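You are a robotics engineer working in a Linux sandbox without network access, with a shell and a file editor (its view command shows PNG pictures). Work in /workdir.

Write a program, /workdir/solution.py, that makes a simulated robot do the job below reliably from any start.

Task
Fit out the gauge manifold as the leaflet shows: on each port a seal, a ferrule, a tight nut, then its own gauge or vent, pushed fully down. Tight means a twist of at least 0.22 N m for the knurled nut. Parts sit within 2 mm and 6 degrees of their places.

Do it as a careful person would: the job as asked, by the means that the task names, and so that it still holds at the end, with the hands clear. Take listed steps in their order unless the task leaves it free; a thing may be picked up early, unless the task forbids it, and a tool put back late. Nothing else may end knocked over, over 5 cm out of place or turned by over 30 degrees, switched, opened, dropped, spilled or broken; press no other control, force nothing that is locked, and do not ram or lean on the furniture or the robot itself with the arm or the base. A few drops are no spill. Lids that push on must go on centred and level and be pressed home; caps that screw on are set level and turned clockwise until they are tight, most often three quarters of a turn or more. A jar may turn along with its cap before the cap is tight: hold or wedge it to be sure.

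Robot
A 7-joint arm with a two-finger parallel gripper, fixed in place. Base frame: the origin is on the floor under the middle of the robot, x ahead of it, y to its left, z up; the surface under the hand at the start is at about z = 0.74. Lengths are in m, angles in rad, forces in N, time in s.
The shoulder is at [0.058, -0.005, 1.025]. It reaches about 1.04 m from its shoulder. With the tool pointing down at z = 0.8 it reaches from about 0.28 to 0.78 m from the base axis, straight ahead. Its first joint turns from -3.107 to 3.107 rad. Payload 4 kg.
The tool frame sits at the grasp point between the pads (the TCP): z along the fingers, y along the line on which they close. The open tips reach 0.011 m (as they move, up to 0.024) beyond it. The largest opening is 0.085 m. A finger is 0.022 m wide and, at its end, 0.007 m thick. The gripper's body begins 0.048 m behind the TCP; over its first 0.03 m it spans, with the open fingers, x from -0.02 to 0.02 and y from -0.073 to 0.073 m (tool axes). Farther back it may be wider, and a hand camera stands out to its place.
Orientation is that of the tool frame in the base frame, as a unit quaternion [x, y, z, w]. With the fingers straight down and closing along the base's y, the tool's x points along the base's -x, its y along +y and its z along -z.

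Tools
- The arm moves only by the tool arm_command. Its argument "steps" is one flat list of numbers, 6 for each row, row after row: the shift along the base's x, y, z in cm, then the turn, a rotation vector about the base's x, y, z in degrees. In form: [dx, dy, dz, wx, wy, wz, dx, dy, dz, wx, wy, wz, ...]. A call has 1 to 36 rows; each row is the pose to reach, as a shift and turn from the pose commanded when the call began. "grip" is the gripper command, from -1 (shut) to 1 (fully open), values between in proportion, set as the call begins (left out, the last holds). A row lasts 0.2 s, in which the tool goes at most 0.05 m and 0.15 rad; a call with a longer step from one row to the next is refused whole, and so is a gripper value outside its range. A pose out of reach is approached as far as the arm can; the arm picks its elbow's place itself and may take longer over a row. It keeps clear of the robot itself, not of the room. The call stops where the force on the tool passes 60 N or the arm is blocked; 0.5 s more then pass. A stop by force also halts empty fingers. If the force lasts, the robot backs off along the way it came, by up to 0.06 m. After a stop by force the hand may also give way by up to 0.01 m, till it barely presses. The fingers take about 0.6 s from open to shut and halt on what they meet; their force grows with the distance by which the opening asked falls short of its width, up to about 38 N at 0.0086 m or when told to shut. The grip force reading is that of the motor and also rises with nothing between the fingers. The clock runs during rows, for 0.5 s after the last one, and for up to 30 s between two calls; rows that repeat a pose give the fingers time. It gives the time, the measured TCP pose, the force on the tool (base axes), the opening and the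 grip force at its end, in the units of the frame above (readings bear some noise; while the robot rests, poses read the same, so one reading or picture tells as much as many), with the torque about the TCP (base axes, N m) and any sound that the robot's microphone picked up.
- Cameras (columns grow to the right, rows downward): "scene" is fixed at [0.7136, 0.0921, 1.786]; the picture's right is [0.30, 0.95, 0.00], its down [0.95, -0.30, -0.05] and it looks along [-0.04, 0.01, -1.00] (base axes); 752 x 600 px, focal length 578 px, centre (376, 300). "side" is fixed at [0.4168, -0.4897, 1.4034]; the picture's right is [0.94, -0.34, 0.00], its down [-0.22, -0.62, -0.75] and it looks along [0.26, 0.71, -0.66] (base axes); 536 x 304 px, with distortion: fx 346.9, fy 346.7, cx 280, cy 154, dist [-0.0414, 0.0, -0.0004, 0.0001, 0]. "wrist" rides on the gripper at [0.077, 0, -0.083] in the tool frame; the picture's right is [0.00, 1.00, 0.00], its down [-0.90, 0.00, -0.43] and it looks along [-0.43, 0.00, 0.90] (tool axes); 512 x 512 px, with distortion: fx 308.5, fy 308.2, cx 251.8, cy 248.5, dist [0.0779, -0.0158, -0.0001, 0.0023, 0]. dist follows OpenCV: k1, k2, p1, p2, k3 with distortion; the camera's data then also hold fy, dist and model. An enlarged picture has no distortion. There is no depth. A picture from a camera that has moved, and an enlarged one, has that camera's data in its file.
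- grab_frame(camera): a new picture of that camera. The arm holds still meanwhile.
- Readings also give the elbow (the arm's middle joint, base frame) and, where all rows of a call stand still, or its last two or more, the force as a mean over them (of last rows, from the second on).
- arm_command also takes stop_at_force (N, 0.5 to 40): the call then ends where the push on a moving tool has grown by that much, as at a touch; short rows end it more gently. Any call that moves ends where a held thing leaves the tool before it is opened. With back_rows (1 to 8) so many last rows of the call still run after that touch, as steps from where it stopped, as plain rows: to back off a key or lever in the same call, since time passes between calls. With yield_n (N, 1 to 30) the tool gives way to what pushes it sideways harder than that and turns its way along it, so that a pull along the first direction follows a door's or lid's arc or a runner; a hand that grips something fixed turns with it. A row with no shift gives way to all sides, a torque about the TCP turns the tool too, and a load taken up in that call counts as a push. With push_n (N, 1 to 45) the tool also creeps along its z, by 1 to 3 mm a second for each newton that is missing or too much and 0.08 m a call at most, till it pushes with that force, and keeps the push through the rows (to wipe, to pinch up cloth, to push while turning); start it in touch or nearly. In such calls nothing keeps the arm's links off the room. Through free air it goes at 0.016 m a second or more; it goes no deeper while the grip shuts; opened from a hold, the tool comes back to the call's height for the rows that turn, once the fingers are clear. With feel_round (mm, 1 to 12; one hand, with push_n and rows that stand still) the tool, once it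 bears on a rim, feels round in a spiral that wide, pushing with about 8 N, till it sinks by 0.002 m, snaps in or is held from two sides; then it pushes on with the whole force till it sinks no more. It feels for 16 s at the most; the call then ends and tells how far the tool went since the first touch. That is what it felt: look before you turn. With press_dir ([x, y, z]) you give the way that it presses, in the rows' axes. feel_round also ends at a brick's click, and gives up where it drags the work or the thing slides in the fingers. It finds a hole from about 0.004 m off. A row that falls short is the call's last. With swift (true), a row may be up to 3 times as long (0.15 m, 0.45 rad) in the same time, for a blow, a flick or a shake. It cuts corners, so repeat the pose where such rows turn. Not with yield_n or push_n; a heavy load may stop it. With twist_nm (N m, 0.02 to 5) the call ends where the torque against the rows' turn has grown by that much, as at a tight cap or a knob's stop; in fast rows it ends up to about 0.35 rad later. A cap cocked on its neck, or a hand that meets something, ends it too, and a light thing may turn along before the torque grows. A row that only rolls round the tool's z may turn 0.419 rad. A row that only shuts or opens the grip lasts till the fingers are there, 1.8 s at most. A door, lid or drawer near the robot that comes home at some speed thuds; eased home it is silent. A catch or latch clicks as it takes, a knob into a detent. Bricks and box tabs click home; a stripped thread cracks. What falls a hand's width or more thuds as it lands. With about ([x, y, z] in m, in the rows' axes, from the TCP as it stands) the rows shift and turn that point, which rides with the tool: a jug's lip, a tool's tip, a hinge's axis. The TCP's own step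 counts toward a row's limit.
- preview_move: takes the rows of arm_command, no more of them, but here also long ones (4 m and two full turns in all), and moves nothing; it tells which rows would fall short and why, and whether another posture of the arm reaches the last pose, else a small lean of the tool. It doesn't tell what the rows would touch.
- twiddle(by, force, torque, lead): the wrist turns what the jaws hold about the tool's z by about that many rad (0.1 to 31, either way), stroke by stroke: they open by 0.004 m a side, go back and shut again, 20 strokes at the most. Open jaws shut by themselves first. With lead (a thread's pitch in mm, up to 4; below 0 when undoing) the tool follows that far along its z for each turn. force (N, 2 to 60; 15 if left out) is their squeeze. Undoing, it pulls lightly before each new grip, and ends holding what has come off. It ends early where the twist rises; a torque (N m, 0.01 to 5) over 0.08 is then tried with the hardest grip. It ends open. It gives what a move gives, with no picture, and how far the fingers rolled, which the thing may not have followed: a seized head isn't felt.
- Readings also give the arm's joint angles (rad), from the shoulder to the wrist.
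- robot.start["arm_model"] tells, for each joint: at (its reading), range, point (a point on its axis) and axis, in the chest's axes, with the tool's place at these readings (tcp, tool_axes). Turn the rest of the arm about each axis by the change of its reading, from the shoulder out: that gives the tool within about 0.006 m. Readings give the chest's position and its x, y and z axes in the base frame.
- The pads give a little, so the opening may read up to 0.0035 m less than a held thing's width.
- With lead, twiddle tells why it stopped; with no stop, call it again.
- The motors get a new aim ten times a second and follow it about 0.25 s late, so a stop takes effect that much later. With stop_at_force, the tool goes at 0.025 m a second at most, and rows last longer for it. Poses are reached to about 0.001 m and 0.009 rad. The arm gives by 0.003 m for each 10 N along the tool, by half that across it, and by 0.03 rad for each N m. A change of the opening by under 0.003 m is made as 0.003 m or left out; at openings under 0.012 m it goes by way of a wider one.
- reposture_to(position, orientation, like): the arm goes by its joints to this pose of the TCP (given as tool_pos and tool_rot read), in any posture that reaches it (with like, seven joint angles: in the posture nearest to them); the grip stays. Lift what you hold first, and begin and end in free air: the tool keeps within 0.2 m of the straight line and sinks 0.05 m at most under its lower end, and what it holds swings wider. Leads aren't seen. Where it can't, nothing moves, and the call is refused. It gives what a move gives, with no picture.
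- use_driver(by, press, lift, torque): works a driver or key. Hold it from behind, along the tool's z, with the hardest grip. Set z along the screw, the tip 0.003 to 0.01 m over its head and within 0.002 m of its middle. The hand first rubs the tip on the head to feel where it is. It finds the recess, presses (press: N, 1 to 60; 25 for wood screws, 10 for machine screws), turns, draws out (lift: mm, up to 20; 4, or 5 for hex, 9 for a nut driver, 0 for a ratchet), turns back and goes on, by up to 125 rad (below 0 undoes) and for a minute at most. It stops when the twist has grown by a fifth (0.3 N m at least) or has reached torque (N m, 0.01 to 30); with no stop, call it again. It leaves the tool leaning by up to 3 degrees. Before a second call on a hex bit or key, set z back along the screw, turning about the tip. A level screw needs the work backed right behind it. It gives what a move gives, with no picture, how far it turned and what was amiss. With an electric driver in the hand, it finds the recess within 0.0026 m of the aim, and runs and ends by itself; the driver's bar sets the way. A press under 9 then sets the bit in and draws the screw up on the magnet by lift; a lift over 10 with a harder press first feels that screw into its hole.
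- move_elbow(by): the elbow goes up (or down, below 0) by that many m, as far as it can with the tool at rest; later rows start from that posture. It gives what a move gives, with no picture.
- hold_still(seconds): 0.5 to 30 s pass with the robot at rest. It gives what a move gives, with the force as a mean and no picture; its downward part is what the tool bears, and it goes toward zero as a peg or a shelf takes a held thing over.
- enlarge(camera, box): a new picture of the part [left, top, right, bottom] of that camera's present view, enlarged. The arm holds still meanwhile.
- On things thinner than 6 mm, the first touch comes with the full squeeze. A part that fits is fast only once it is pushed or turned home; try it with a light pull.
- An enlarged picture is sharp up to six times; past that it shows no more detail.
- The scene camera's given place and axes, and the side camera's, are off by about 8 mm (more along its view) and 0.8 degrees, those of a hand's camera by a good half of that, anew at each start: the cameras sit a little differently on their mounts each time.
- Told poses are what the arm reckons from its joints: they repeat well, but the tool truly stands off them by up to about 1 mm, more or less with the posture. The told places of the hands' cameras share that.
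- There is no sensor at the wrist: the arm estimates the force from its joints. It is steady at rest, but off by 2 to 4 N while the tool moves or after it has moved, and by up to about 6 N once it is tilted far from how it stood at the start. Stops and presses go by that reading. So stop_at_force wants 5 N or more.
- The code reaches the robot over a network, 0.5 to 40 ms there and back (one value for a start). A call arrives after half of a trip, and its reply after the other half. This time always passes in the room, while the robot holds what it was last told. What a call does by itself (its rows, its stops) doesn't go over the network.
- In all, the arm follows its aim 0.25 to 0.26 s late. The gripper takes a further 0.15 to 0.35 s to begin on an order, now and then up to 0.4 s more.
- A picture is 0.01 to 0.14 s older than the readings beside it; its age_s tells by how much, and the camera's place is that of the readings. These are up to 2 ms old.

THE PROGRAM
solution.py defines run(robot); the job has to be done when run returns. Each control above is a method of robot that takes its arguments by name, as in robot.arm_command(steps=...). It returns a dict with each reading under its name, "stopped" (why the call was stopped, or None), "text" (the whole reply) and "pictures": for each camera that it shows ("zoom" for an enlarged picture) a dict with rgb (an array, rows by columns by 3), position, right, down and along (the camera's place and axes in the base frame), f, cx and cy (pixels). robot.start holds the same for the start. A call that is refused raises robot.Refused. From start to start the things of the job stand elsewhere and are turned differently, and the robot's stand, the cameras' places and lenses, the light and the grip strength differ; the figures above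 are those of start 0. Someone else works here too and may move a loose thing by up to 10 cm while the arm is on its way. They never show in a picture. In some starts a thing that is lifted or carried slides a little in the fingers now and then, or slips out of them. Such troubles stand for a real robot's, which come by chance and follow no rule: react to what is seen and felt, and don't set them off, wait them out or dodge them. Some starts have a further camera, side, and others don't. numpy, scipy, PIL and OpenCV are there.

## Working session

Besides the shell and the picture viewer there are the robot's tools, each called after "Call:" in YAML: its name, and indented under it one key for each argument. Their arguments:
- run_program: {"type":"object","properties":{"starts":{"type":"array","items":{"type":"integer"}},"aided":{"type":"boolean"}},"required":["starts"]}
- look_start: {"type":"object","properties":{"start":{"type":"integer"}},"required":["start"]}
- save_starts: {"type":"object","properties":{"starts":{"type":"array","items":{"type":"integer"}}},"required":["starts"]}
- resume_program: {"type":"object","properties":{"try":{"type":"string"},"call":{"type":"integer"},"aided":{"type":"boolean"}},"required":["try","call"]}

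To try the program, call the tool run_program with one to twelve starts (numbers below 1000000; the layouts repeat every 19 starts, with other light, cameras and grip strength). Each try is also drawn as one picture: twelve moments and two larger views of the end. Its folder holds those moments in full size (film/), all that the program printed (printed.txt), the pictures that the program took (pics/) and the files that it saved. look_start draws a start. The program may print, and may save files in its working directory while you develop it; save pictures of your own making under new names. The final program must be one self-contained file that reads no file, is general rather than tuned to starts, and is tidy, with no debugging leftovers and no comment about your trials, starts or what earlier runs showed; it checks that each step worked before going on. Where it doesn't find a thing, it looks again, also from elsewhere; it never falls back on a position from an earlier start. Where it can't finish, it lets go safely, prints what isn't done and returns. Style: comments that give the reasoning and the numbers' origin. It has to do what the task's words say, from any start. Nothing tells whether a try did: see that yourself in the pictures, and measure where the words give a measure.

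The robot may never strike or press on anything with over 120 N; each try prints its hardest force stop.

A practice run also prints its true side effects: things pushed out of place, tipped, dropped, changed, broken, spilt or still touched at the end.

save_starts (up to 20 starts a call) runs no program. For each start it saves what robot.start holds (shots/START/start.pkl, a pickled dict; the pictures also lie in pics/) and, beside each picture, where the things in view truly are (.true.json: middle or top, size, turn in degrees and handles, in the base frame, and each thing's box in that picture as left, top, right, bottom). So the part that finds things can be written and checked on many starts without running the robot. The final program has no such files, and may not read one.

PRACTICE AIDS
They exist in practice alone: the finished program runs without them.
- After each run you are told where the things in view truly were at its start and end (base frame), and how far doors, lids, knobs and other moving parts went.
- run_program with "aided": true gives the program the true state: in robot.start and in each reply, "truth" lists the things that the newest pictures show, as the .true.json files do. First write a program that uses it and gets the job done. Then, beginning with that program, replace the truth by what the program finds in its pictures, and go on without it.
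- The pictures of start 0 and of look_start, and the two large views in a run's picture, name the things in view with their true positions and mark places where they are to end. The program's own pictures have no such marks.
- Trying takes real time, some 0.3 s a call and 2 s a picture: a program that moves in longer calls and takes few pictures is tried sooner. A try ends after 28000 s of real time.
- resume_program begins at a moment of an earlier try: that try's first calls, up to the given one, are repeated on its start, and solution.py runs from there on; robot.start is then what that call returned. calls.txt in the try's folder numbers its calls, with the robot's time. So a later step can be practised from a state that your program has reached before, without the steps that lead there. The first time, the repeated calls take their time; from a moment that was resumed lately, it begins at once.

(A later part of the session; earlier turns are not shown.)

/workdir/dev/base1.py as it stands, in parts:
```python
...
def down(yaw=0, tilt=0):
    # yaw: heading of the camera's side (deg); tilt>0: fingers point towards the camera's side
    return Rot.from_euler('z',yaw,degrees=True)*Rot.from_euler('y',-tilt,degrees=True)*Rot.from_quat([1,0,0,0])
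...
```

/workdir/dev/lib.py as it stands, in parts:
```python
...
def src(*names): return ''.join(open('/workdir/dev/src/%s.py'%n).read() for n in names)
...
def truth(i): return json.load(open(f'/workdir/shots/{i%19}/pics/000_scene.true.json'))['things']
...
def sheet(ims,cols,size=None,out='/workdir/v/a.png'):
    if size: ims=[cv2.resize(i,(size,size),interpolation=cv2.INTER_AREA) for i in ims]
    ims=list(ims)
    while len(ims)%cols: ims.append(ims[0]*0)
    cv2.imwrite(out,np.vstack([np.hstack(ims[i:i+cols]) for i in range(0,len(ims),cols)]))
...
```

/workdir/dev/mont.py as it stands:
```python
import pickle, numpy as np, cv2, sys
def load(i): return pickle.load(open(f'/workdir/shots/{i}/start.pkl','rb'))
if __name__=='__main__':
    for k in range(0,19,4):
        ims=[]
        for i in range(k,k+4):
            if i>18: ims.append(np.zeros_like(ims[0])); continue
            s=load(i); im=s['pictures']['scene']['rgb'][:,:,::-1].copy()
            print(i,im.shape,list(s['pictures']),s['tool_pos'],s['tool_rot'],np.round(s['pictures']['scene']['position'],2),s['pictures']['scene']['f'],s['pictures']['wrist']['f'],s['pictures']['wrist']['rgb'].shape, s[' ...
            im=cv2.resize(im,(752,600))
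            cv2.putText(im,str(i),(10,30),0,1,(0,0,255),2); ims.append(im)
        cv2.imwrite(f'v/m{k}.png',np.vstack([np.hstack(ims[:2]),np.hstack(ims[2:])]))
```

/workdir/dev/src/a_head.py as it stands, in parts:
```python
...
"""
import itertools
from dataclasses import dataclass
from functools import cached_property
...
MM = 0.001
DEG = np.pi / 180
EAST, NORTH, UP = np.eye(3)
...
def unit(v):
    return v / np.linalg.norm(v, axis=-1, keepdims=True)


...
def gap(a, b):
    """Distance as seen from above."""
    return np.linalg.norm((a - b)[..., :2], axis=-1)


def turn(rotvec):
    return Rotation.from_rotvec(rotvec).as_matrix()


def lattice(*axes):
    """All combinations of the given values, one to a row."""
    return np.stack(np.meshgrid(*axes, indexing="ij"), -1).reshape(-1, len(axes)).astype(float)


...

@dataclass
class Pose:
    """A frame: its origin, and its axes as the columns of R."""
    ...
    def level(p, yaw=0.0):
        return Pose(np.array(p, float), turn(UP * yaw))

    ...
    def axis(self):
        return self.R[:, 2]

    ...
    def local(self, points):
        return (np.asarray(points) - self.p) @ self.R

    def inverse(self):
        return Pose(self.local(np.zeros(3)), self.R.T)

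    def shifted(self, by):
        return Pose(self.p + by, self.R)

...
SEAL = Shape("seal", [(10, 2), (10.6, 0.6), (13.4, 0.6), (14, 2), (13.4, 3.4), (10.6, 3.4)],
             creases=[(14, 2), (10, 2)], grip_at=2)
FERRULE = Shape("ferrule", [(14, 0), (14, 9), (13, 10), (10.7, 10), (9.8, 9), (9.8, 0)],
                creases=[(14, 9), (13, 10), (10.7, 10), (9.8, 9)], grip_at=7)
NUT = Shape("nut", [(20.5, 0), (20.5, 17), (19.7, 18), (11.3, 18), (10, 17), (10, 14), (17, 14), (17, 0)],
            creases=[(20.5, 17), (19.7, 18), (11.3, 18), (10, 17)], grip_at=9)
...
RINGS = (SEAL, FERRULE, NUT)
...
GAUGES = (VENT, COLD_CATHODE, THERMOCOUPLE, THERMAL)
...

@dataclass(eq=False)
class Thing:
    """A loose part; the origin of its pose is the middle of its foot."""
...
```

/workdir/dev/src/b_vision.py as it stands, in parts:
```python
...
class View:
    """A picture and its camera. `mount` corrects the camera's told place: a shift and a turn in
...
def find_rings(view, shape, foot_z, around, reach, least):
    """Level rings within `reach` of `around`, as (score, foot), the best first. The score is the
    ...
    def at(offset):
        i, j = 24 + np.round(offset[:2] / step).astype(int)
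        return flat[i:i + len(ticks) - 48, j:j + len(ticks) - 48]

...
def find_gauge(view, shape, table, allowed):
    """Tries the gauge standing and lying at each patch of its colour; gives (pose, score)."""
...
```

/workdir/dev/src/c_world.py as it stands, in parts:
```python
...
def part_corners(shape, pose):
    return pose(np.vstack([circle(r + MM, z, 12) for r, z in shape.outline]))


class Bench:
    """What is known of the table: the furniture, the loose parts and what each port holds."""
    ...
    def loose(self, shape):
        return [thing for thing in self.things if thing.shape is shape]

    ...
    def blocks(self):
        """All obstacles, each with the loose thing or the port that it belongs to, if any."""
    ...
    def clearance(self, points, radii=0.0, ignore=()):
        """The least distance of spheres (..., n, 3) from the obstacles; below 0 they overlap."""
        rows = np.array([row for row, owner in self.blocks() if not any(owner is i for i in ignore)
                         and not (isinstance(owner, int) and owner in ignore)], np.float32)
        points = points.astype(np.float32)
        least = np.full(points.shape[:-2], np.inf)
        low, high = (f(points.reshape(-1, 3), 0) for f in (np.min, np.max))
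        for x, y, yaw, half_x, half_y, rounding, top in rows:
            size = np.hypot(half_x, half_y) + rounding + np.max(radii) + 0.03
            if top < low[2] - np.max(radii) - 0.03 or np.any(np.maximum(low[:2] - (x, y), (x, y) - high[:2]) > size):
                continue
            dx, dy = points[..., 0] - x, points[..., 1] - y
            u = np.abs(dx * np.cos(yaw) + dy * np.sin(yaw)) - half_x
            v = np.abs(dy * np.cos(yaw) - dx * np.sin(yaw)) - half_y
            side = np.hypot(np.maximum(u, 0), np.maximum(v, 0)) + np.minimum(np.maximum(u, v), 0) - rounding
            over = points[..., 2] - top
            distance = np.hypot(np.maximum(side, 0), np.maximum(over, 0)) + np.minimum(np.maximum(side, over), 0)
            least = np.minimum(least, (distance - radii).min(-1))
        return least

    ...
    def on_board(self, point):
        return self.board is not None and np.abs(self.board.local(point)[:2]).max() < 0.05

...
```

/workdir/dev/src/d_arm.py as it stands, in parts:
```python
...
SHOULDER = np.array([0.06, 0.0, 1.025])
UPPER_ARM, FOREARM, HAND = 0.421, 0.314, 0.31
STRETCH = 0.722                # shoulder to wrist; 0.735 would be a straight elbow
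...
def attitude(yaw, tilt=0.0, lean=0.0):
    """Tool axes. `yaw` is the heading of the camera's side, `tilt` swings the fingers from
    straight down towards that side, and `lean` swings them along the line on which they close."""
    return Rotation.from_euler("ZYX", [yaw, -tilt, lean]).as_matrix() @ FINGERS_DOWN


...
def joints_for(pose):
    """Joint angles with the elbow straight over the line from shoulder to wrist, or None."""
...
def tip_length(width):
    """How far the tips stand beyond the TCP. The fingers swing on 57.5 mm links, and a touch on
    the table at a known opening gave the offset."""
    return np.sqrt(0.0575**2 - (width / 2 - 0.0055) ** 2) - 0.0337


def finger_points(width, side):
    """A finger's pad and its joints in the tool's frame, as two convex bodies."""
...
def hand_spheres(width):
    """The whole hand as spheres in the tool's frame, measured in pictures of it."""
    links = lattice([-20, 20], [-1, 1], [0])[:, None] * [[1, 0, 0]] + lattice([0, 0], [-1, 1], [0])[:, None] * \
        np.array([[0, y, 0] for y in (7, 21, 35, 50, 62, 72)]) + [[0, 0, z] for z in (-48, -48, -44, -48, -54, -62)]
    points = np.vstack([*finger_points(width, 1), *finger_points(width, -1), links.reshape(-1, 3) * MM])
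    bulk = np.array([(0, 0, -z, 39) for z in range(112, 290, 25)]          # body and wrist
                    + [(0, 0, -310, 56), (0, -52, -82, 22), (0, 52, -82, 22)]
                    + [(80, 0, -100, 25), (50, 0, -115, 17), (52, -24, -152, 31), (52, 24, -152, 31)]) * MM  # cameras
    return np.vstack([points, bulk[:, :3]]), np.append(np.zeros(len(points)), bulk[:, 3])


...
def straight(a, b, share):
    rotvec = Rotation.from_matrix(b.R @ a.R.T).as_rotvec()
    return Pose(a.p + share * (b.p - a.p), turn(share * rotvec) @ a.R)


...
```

View /workdir/v/a.png

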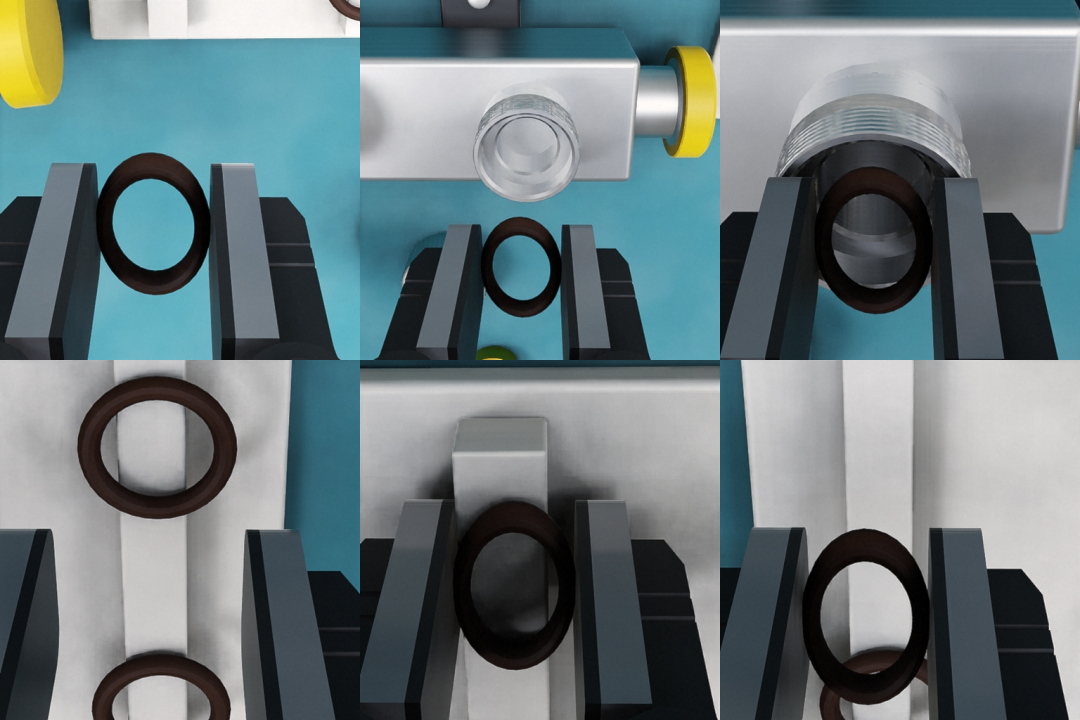

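```bash
cd /workdir; cat > dev/src/e_plan.py <<'E'


# ---------------------------------------------------------------------------------- planning

CRUISE = 0.125                 # over the table; the tallest loose gauge stands 0.110
TILTS = np.array([0, 10, 20, -10, 30, -20, 40, -30, 50, 58, -40, 65, 72, -50, -58]) * DEG
SPINS = np.arange(36) * 10 * DEG


def shut_width(shape):
    """The opening with the part in the fingers. The rubber seal holds only as a slim oval."""
    return 19.5 * MM if shape is SEAL else 2 * shape.radius


def open_width(shape):
    return 2 * shape.radius + (8 if shape in RINGS else 16) * MM


def straight_rise(shape):
    """How far the hand goes straight up or down at a part: a gauge's stem is 35 mm in its port."""
    return (22 if shape in RINGS else 45) * MM


def hold_for(thing, tilt):
    """The tool's pose in the part's frame, closing along its y."""
    shape, R = thing.shape, attitude(0, tilt)
    tip = tip_length(shut_width(shape))
    if shape in GAUGES:
        return Pose(UP * shape.grip_at - R[:, 2] * (tip - (12 if thing.upright else 9) * MM), R)
    # The pads' lowest corner stays over the port's rim, which the ferrule enters by 3 mm. It goes
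    # 4.3 mm under the seal's middle, lest that flip. Tilted, the corner moves in on the part's
    # axis, so that the pads still bear from 1.5 mm over it.
    low = {SEAL: -2.3, FERRULE: 4, NUT: 3}[shape] * MM
    slope, side = max(np.tan(abs(tilt)), 0.01), -1 if tilt < 0 else 1
    behind = np.clip(1.5 * (1 / slope - slope), -5, 11 * np.cos(tilt)) * MM
    return Pose(np.array([-side * behind, 0, low]) - R @ [-side * 11 * MM, 0, tip], R)


def loaded(width, shape=None, hold=None):
    """The hand's spheres together with points on what it holds."""
    points, radii = hand_spheres(width)
    load = np.empty((0, 3)) if shape is None else part_corners(shape, hold.inverse())
    return np.vstack([points, load]), np.append(radii, np.zeros(len(load)))


def lowest(pose, spheres):
    return (pose(spheres[0])[:, 2] - spheres[1]).min()


def raised(pose, spheres, floor, way=UP):
    """The pose, lifted that way till all is over `floor` and drawn in as far as the reach asks."""
    pose = pose.shifted(way * max(0, floor - lowest(pose, spheres)) / way[2])
    wrist = pose.p - HAND * pose.axis - SHOULDER
    excess = gap(wrist, 0) - np.sqrt(max((STRETCH - 4 * MM) ** 2 - wrist[2] ** 2, 0.1))
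    return pose.shifted(-max(excess, 0) * unit(wrist * [1, 1, 0]))


def awkwardness(joints):
    """A cost for postures near the last joint's stop, or near a straight wrist, where the arm
    swings its elbow about and loses accuracy."""
    return 0.15 * (joints[6] / 1.5) ** 2 + 3 * max(0, 0.55 - abs(joints[5])) + 0.3 * max(0, -joints[5])


@dataclass
class Approach:
    """The way down to a grasp: from `hover` to straight over `goal`, and then down."""
    cost: float
    hover: Pose
    goal: Pose
    room: float #DEV


def best_approach(bench, shape, at, hold, ignore, start, spins=SPINS):
    """Spins the hand round a part at `at`; gives the approach with the most room, or None."""
    empty, full = hand_spheres(open_width(shape)), loaded(shut_width(shape), shape, hold)
    points, radii = (np.concatenate(pair) for pair in zip(empty, full))
    options, paths = [], []
    for spin in spins:
        goal = at * Pose.level(np.zeros(3), spin) * hold
        if goal.axis[2] > -0.25 or abs(goal.R[2, 1]) > 0.1 or lowest(goal, empty) < bench.table:
            continue
        above = goal.shifted(UP * straight_rise(shape))
        # Rising partly backwards keeps the part in the camera's view.
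        hover = raised(above, full, max(bench.table + CRUISE, at.p[2] + 0.06), unit(UP - goal.axis))
        joints = [joints_for(pose) for pose in (goal, above, hover)]
        if all(joints):
            detour = 0.05 * Rotation.from_matrix(hover.R @ start.R.T).magnitude()
            options.append(Approach(max(map(awkwardness, joints)) + detour, hover, goal,
                                    0 #DEV
                                    ))
            paths.append([straight(a, b, share)(points) for a, b, share in
                          ((goal, above, 0), (goal, above, 1), *((above, hover, s) for s in (0.25, 0.5, 0.75, 1)))])
    if not options:
        return None
    rooms = bench.clearance(np.array(paths), radii, ignore).min(1)
    for option, room in zip(options, rooms):
        option.cost += 3 * max(0, 1 - room / (12 * MM)) ** 2
        option.room = room #DEV
    return min((o for o, room in zip(options, rooms) if room > MM), key=lambda o: o.cost, default=None)


@dataclass
class Plan:
    cost: float
    thing: Thing
    hold: Pose
    pick: Approach
    put: Approach #DEV
    tilt: float #DEV


def best_plan(bench, things, seat, port, start):
    """Which of these things to take, and how, so that it can be set upright at `seat`."""
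    best = None
    for tilt in TILTS:
        cost = abs(tilt) * (1.6 if tilt > 0 else 2.2)
        if best and best.cost < cost:
            continue
        for thing in things:
            shape, hold = thing.shape, hold_for(thing, tilt)
            on_ridge = shape is SEAL and bench.on_board(thing.middle)
            # A seal is taken across its ridge, where the tips can go down on either side.
            spins = bench.board.yaw - thing.pose.yaw + np.array([0, np.pi]) if on_ridge else SPINS
            pick = best_approach(bench, shape, thing.pose, hold, [thing, bench.board] if on_ridge else [thing], start, spins)
            if pick is None or (best and best.cost < cost + pick.cost):
                continue
            put = best_approach(bench, shape, seat, hold, [thing, port], pick.goal)
            total = put and cost + pick.cost + put.cost + 0.3 * gap(pick.hover.p, start.p)
            if put and (best is None or total < best.cost):
                best = Plan(total, thing, hold, pick,
                            put, tilt #DEV
                            )
    return best
E
python3 - <<'E'
import re
p='/workdir/dev/src/d_arm.py'; s=open(p).read()
old=s[s.index("    links = lattice([-20, 20]"):s.index("    bulk = np.array")]
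new='''    links = np.vstack([lattice([-20, 20], [-y, y], [-z]) for y, z in
                       ((7, 48), (21, 48), (35, 44), (50, 48), (62, 54), (72, 62))]) * MM
    points = np.vstack([*finger_points(width, 1), *finger_points(width, -1), links])
'''
s=s.replace(old,new); open(p,'w').write(s)
p='/workdir/dev/src/c_world.py'; s=open(p).read()
s=s.replace('''        rows = np.array([row for row, owner in self.blocks() if not any(owner is i for i in ignore)
                         and not (isinstance(owner, int) and owner in ignore)], np.float32)''','''        rows = np.array([row for row, owner in self.blocks() if owner is None or owner not in ignore], np.float32)''')
open(p,'w').write(s)
p='/workdir/dev/src/a_head.py'; s=open(p).read()
s=s.replace("@dataclass\nclass Pose","@dataclass(eq=False)\nclass Pose").replace("import itertools\n","")
open(p,'w').write(s)
E
cat dev/t1.py | head -30; python3 -c "
import pickle; d=pickle.load(open('dev/fixed.pkl','rb')); print(type(d), len(d)); print(list(d.items())[0] if isinstance(d,dict) else d[0])"
```

```text
import sys,json,time,pickle; sys.path.insert(0,'dev')
from mont import load
exec(open('dev/src/a_head.py').read()+open('dev/src/b_vision.py').read())
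np.set_printoptions(precision=3,suppress=True,linewidth=200)
PAL=np.array([(142,130,68),(255,255,255),(0,0,0),(0,220,255),(0,0,255),(255,0,0),(0,200,0),(255,0,255),(90,90,90)],np.uint8)
def dots(im,v,P,col):
    for u in v.pixels(P): cv2.circle(im,(int(u[0]),int(u[1])),1,col,-1)
ims=[]; out={}
for i in map(int,sys.argv[1:]):
    t0=time.time(); v=View(load(i)['pictures']['scene']); m=find_manifold(v,0.74); im=PAL[v.colours]
    if m is None: print(i,'none'); ims.append(im); continue
    sc=fit_colours([v],MANIFOLD_LOOK,m,m.p,on_table(MM,1,DEG,1))[1]; t1=time.time()
    rack,rs=find_square([v],RACK_LOOK,m*Pose.level([0.3,0,0])); board,bs=find_square([v],BOARD_LOOK,m*Pose.level([-0.28,0,0]))
    leaf,ls=find_leaflet([v],m*Pose.level([0,-0.22,0],np.pi))
    print(i,'man',m.p[:2],round(m.yaw/DEG),'%.2f'%sc,'ports r',gap(m(PORT_FEET),np.array([0.06,0,0])),'rack',m.local(rack.p)[:2],'%.2f'%rs,'board',m.local(board.p)[:2],'%.2f'%bs,'leaf',m.local(leaf.p)[:2],round(wrap(leaf.yaw-m.yaw-np.pi)/DEG),'%.2f'%ls,'%.1f %.1f'%(t1-t0,time.time()-t1))
    for p,l in ((m,MANIFOLD_LOOK),(rack,RACK_LOOK),(board,BOARD_LOOK),(leaf,LEAFLET_LOOK)): dots(im,v,p(l[0][0]),(0,128,255))
    ims.append(im); out[i]=[(p.p,p.yaw) for p in (m,rack,board,leaf)]
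pickle.dump(out,open('dev/fixed.pkl','wb'))
if len(ims)>=4: cv2.imwrite('v/a.png',np.vstack([np.hstack(ims[i:i+2]) for i in (0,2)]))
<class 'dict'> 56
(21, [(array([0.64395952, 0.20417404, 0.74      ]), np.float64(1.564251342099918)), (array([0.654923  , 0.51166762, 0.74      ]), np.float64(1.564251342099918)), (array([ 0.68562694, -0.09869496,  0.74      ]), np.float64(1.4333516482003432)), (array([0.79745481, 0.26923415, 0.74      ]), np.float64(-1.5511613727099605))])
```

```bash
cd /workdir; cat > dev/t5.py <<'E'
import sys; sys.path.insert(0,'dev')
from lib import *
from mont import load
exec(src('a_head','b_vision','c_world','d_arm','e_plan'))
NAME={'rubber seal':SEAL,'brass ferrule':FERRULE,'knurled nut':NUT,**{g.name:g for g in GAUGES}}
FX=pickle.load(open('dev/fixed.pkl','rb'))
def bench_of(i):
    k=[j for j in (i,i+19,i+38) if j in FX][0]
    m,rack,board,leaf=[Pose.level(*f) for f in FX[k]]
    b=Bench(m); b.rack,b.board,b.leaflet=rack,board,leaf
    for t in truth(i):
        s=NAME[t['name']]; c=np.array(t['centre'])
        if t['tilt']<20: b.things.append(Thing(s,Pose.level(c-UP*s.height/2)))
        else:
            p,sc=find_gauge(View(load(k)['pictures']['scene']),s,0.74,b.may_hold_part); b.things.append(Thing(s,p))
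    b.board=Pose.level(np.append(np.mean([t.pose.p for t in b.loose(SEAL)],0)[:2],0.74),board.yaw)
    return b
if __name__=='__main__':
  for i in map(int,sys.argv[1:]):
    b=bench_of(i); start=Pose(np.array([0.5,0,1.1]),attitude(0,0.4)); msg=[]; t0=time.time()
    for shape,z in ((SEAL,0.024),(FERRULE,0.017),(NUT,0.017)):
        for k in range(4):
            p=best_plan(b,b.loose(shape),Pose.level(b.ports[k]+UP*z),k,start)
            if p is None: msg.append('NONE'); b.fitted[k].append(shape); continue
            msg.append('%d/%.0f/%.0f'%(round(p.tilt/DEG),p.pick.room*1000,p.put.room*1000)); b.things.remove(p.thing); b.fitted[k].append(shape); start=p.put.hover
        msg.append('|')
    for k,shape in enumerate(GAUGES):
        p=best_plan(b,b.loose(shape),Pose.level(b.ports[k]),k,start)
        if p is None: msg.append('NONE'); continue
        msg.append('%d/%.0f/%.0f'%(round(p.tilt/DEG),p.pick.room*1000,p.put.room*1000)); b.things.remove(p.thing); b.fitted[k].append(shape); start=p.put.hover
    print(i,' '.join(msg),'%.0fs'%(time.time()-t0))
E
python3 dev/t5.py $(seq 0 9) > /tmp/a.txt & python3 dev/t5.py $(seq 10 18) > /tmp/b.txt; wait; cat /tmp/a.txt /tmp/b.txt
```

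```text
0 0/10/22 0/10/22 0/10/22 0/10/13 | 0/28/17 0/38/17 0/9/17 0/4/17 | 0/20/17 0/13/17 0/56/17 10/35/14 | NONE NONE NONE NONE 6s
1 0/10/22 0/10/22 0/10/22 10/10/22 | 0/14/17 -10/25/17 10/12/17 NONE | 0/14/17 0/12/17 0/35/17 -10/48/17 | NONE NONE NONE NONE 7s
2 0/10/22 0/10/22 0/10/22 0/10/22 | 0/23/17 0/33/17 0/8/17 0/6/17 | 0/21/17 0/15/17 0/64/17 0/8/17 | NONE NONE NONE NONE 5s
3 0/10/22 0/10/22 0/5/22 NONE | 0/19/17 0/12/17 0/45/17 0/14/17 | 0/39/17 0/60/17 0/27/17 0/9/17 | NONE NONE NONE NONE 8s
4 0/10/22 0/10/22 0/10/22 0/10/22 | 0/14/17 0/17/17 -10/21/17 0/10/17 | 0/26/17 0/14/17 0/14/17 -10/34/17 | NONE NONE NONE NONE 8s
5 0/10/22 0/10/22 0/10/22 0/10/22 | 0/12/17 30/11/17 40/3/17 NONE | 0/24/17 0/67/17 0/42/17 NONE | NONE NONE NONE NONE 9s
6 0/10/22 0/10/22 0/10/22 0/10/22 | 0/20/17 0/12/17 10/15/17 0/9/17 | 0/12/17 0/55/17 0/12/17 0/7/17 | NONE NONE NONE NONE 7s
7 0/10/22 0/10/22 0/10/22 0/10/13 | 0/19/17 0/13/17 0/15/17 0/38/13 | 0/46/17 0/38/17 0/50/17 10/7/17 | NONE NONE NONE NONE 5s
8 0/10/22 0/10/22 0/10/22 0/10/22 | 0/14/17 0/10/17 10/17/17 20/12/17 | 0/12/17 0/17/17 0/20/17 -10/88/17 | NONE NONE NONE NONE 7s
9 0/10/22 0/10/22 0/10/22 0/10/22 | 0/12/17 10/14/17 0/9/17 20/14/17 | 0/18/17 0/14/17 0/24/17 0/98/17 | NONE NONE NONE NONE 6s
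10 0/10/22 0/10/22 0/10/22 0/10/22 | 0/19/17 0/14/17 0/45/17 50/10/17 | 0/21/17 0/23/17 0/55/17 20/64/17 | NONE NONE NONE NONE 6s
11 0/10/22 0/10/22 0/10/22 0/10/22 | 0/22/17 0/25/17 0/8/17 0/11/17 | 0/20/17 0/55/17 0/12/17 10/11/17 | NONE NONE NONE NONE 7s
12 0/10/22 0/10/22 0/10/22 0/10/22 | 0/15/17 0/12/17 0/41/17 10/16/17 | 0/24/17 0/24/17 0/11/17 -10/102/17 | NONE NONE NONE NONE 4s
13 0/10/22 0/10/22 0/10/22 0/10/22 | 0/19/17 0/15/17 10/17/17 0/8/17 | 0/14/17 0/13/17 0/49/17 20/23/17 | NONE NONE NONE NONE 7s
14 0/10/22 0/10/22 0/10/22 NONE | 0/19/17 0/58/17 0/10/17 58/10/13 | 0/22/17 0/28/17 0/15/17 0/62/17 | NONE NONE NONE NONE 7s
15 0/10/22 0/10/22 0/10/22 0/10/22 | 0/27/17 0/20/17 0/12/17 NONE | 0/15/17 0/28/17 0/72/17 0/123/17 | NONE NONE NONE NONE 7s
16 0/10/22 0/10/22 0/10/22 0/10/22 | 0/18/17 0/30/17 0/10/17 0/7/17 | 0/25/17 0/33/17 0/10/17 0/87/17 | NONE NONE NONE NONE 7s
17 0/10/22 0/10/22 0/10/22 0/10/22 | 0/24/17 0/14/17 0/28/17 0/5/17 | 0/24/17 10/91/17 -10/69/17 10/7/17 | NONE NONE NONE NONE 8s
18 0/10/22 0/10/18 NONE 0/10/22 | 0/18/17 0/66/14 NONE 0/14/17 | 0/41/17 0/35/16 NONE 0/12/17 | NONE NONE NONE NONE 9s
```

```bash
cd /workdir; python3 - <<'E'
p='/workdir/dev/src/e_plan.py'; s=open(p).read()
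old=s[s.index("    empty, full = hand_spheres"):s.index("    if not options:")]
new='''    empty, full = hand_spheres(open_width(shape)), loaded(shut_width(shape), shape, hold)
    radii = np.append(empty[1], full[1])
    options, paths = [], []
    for spin in spins:
        goal = at * Pose.level(np.zeros(3), spin) * hold
        if goal.axis[2] > -0.25 or abs(goal.R[2, 1]) > 0.1 or lowest(goal, empty) < bench.table:
            continue
        above = goal.shifted(UP * straight_rise(shape))
        # Rising partly backwards keeps the part in the camera's view.
        hover = raised(above, full, max(bench.table + CRUISE, at.p[2] + 0.06), unit(UP - goal.axis))
        joints = [joints_for(pose) for pose in (goal, above, hover)]
        if all(joints):
            detour = 0.05 * Rotation.from_matrix(hover.R @ start.R.T).magnitude()
            options.append(Approach(max(map(awkwardness, joints)) + detour, hover, goal,
                                    0 #DEV
                                    ))
            path = [straight(above, hover, share) for share in np.linspace(0, 1, 5)]
            paths.append([np.vstack([a(empty[0]), b(full[0])]) for a, b in zip([goal] + path, [above] + path)])
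'''
s=s.replace(old,new); open(p,'w').write(s)
E
cat > dev/t6.py <<'E'
import sys; sys.path.insert(0,'dev')
from t5 import *
for i in map(int,sys.argv[1:]):
    b=bench_of(i); print('layout',i)
    for t in b.things:
        near=sorted([(gap(t.middle,o.middle),o.shape.name) for o in b.things if o is not t])[0]
        st=Pose(np.array([0.5,0,1.1]),attitude(0,0.4))
        res=[]
        for tilt in TILTS:
            on=t.shape is SEAL
            a=best_approach(b,t.shape,t.pose,hold_for(t,tilt),[t,b.board],st,b.board.yaw+np.array([0,np.pi]) if on else SPINS)
            if a: res.append('%d:%.0f'%(round(tilt/DEG),a.room*1000))
        if len(res)<3: print('  ',t.shape.name,b.manifold.local(t.middle)[:2],'rho %.2f'%gap(t.middle,SHOULDER),near,res)
    for t in b.things:
        if t.shape in GAUGES:
            d=[gap(t.middle,p) for p in b.ports]
            if min(d)<0.075: print('   near port',t.shape.name,np.argmin(d),min(d))
E
python3 dev/t6.py 1 3 5 > /tmp/a.txt & python3 dev/t6.py 14 15 18 > /tmp/b.txt; wait; cat /tmp/a.txt /tmp/b.txt
```

```text
layout 1
   ferrule [-0.118 -0.135] rho 0.64 (np.float64(0.0852760224213114), 'ferrule') []
layout 3
   seal [-0.182  0.004] rho 0.61 (np.float64(0.05909314681077658), 'seal') []
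   near port vent fitting 2 0.06856812513105004
layout 5
   ferrule [-0.039 -0.038] rho 0.65 (np.float64(0.06441273166075161), 'thermocouple gauge') []
   ferrule [ 0.325 -0.117] rho 0.91 (np.float64(0.1755733464965569), 'ferrule') ['40:3']
   nut [-0.146 -0.051] rho 0.64 (np.float64(0.08477027781009097), 'seal') []
layout 14
   seal [-0.186  0.049] rho 0.58 (np.float64(0.06007495318350235), 'seal') []
   near port cold cathode gauge 3 0.07199390057295316
layout 15
   ferrule [ 0.123 -0.07 ] rho 0.74 (np.float64(0.08174350127074322), 'cold cathode gauge') ['20:2', '30:2']
layout 18
   ferrule [ 0.301 -0.104] rho 0.85 (np.float64(0.07472616676907756), 'thermal gauge') ['30:6', '-30:6']
   vent fitting [ 0.021 -0.02 ] rho 0.68 (np.float64(0.1463215636876534), 'nut') []
   near port vent fitting 2 0.02729296674600393
```

```bash
cd /workdir; python3 - <<'E'
p='/workdir/dev/t5.py'; s=open(p).read()
s=s.replace("    b=Bench(m); b.rack,b.board,b.leaflet=rack,board,leaf\n","""    v=View(load(k)['pictures']['scene']); A=[];B=[]
    for t in truth(i):
        if NAME[t['name']] in RINGS:
            c=np.array(t['centre']); f=find_rings(v,NAME[t['name']],t['foot_top_z'][0],c,0.03,0.5)
            if f: A.append(f[0][1]); B.append(c)
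    sol=least_squares(lambda x:(Pose.level([x[0],x[1],0],x[2])(np.array(A)-m.p)*[1,1,0]*(1+x[3])+m.p-B)[:,:2].ravel(),np.zeros(4),loss='soft_l1',f_scale=0.002).x
    fix=lambda p:Pose(Pose.level([sol[0],sol[1],0],sol[2])(p.p-m0)*[1+sol[3],1+sol[3],1]+m0,turn(UP*sol[2])@p.R); m0=m.p.copy()
    m,rack,board,leaf=map(fix,(m,rack,board,leaf))
    b=Bench(m); b.rack,b.board,b.leaflet=rack,board,leaf
""").replace("p,sc=find_gauge(View(load(k)['pictures']['scene']),s,0.74,b.may_hold_part); b.things.append(Thing(s,p))","p,sc=find_gauge(v,s,0.74,lambda h:gap(h,c)<0.07); print('lying',i,s.name,sc); b.things.append(Thing(s,fix(p)))")
open(p,'w').write(s)
E
python3 dev/t6.py 1 3 5 > /tmp/a.txt & python3 dev/t6.py 14 15 18 > /tmp/b.txt; wait; cat /tmp/a.txt /tmp/b.txt
python3 - <<'E'
import sys; sys.path.insert(0,'dev')
from lib import *
ims=[]
for i in (1,3,5,14,15,18):
    im=cv2.imread(f'shots/{i}/pics/000_scene.png'); T=truth(i); B=np.array([t['box'] for t in T]); c=((B[:,:2].min(0)+B[:,2:].max(0))/2).astype(int)
    im=cv2.copyMakeBorder(im,200,200,200,200,0); ims.append(cv2.resize(im[c[1]+50:c[1]+350,c[0]-20:c[0]+420],None,fx=1.5,fy=1.5,interpolation=cv2.INTER_CUBIC))
sheet(ims,2)
E
```

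```text
layout 1
layout 3
   seal [-0.203  0.002] rho 0.61 (np.float64(0.05909314681077658), 'seal') []
   near port vent fitting 2 0.06962825866298343
layout 5
   ferrule [-0.034 -0.039] rho 0.65 (np.float64(0.06441273166075161), 'thermocouple gauge') ['0:2']
   ferrule [ 0.33 -0.12] rho 0.91 (np.float64(0.1755733464965569), 'ferrule') ['40:6', '50:4']
   nut [-0.141 -0.051] rho 0.64 (np.float64(0.08477027781009097), 'seal') []
layout 14
   seal [-0.183  0.053] rho 0.58 (np.float64(0.06007495318350235), 'seal') []
   near port cold cathode gauge 3 0.06896075799502464
layout 15
layout 18
   near port vent fitting 2 0.03913533396033642
```

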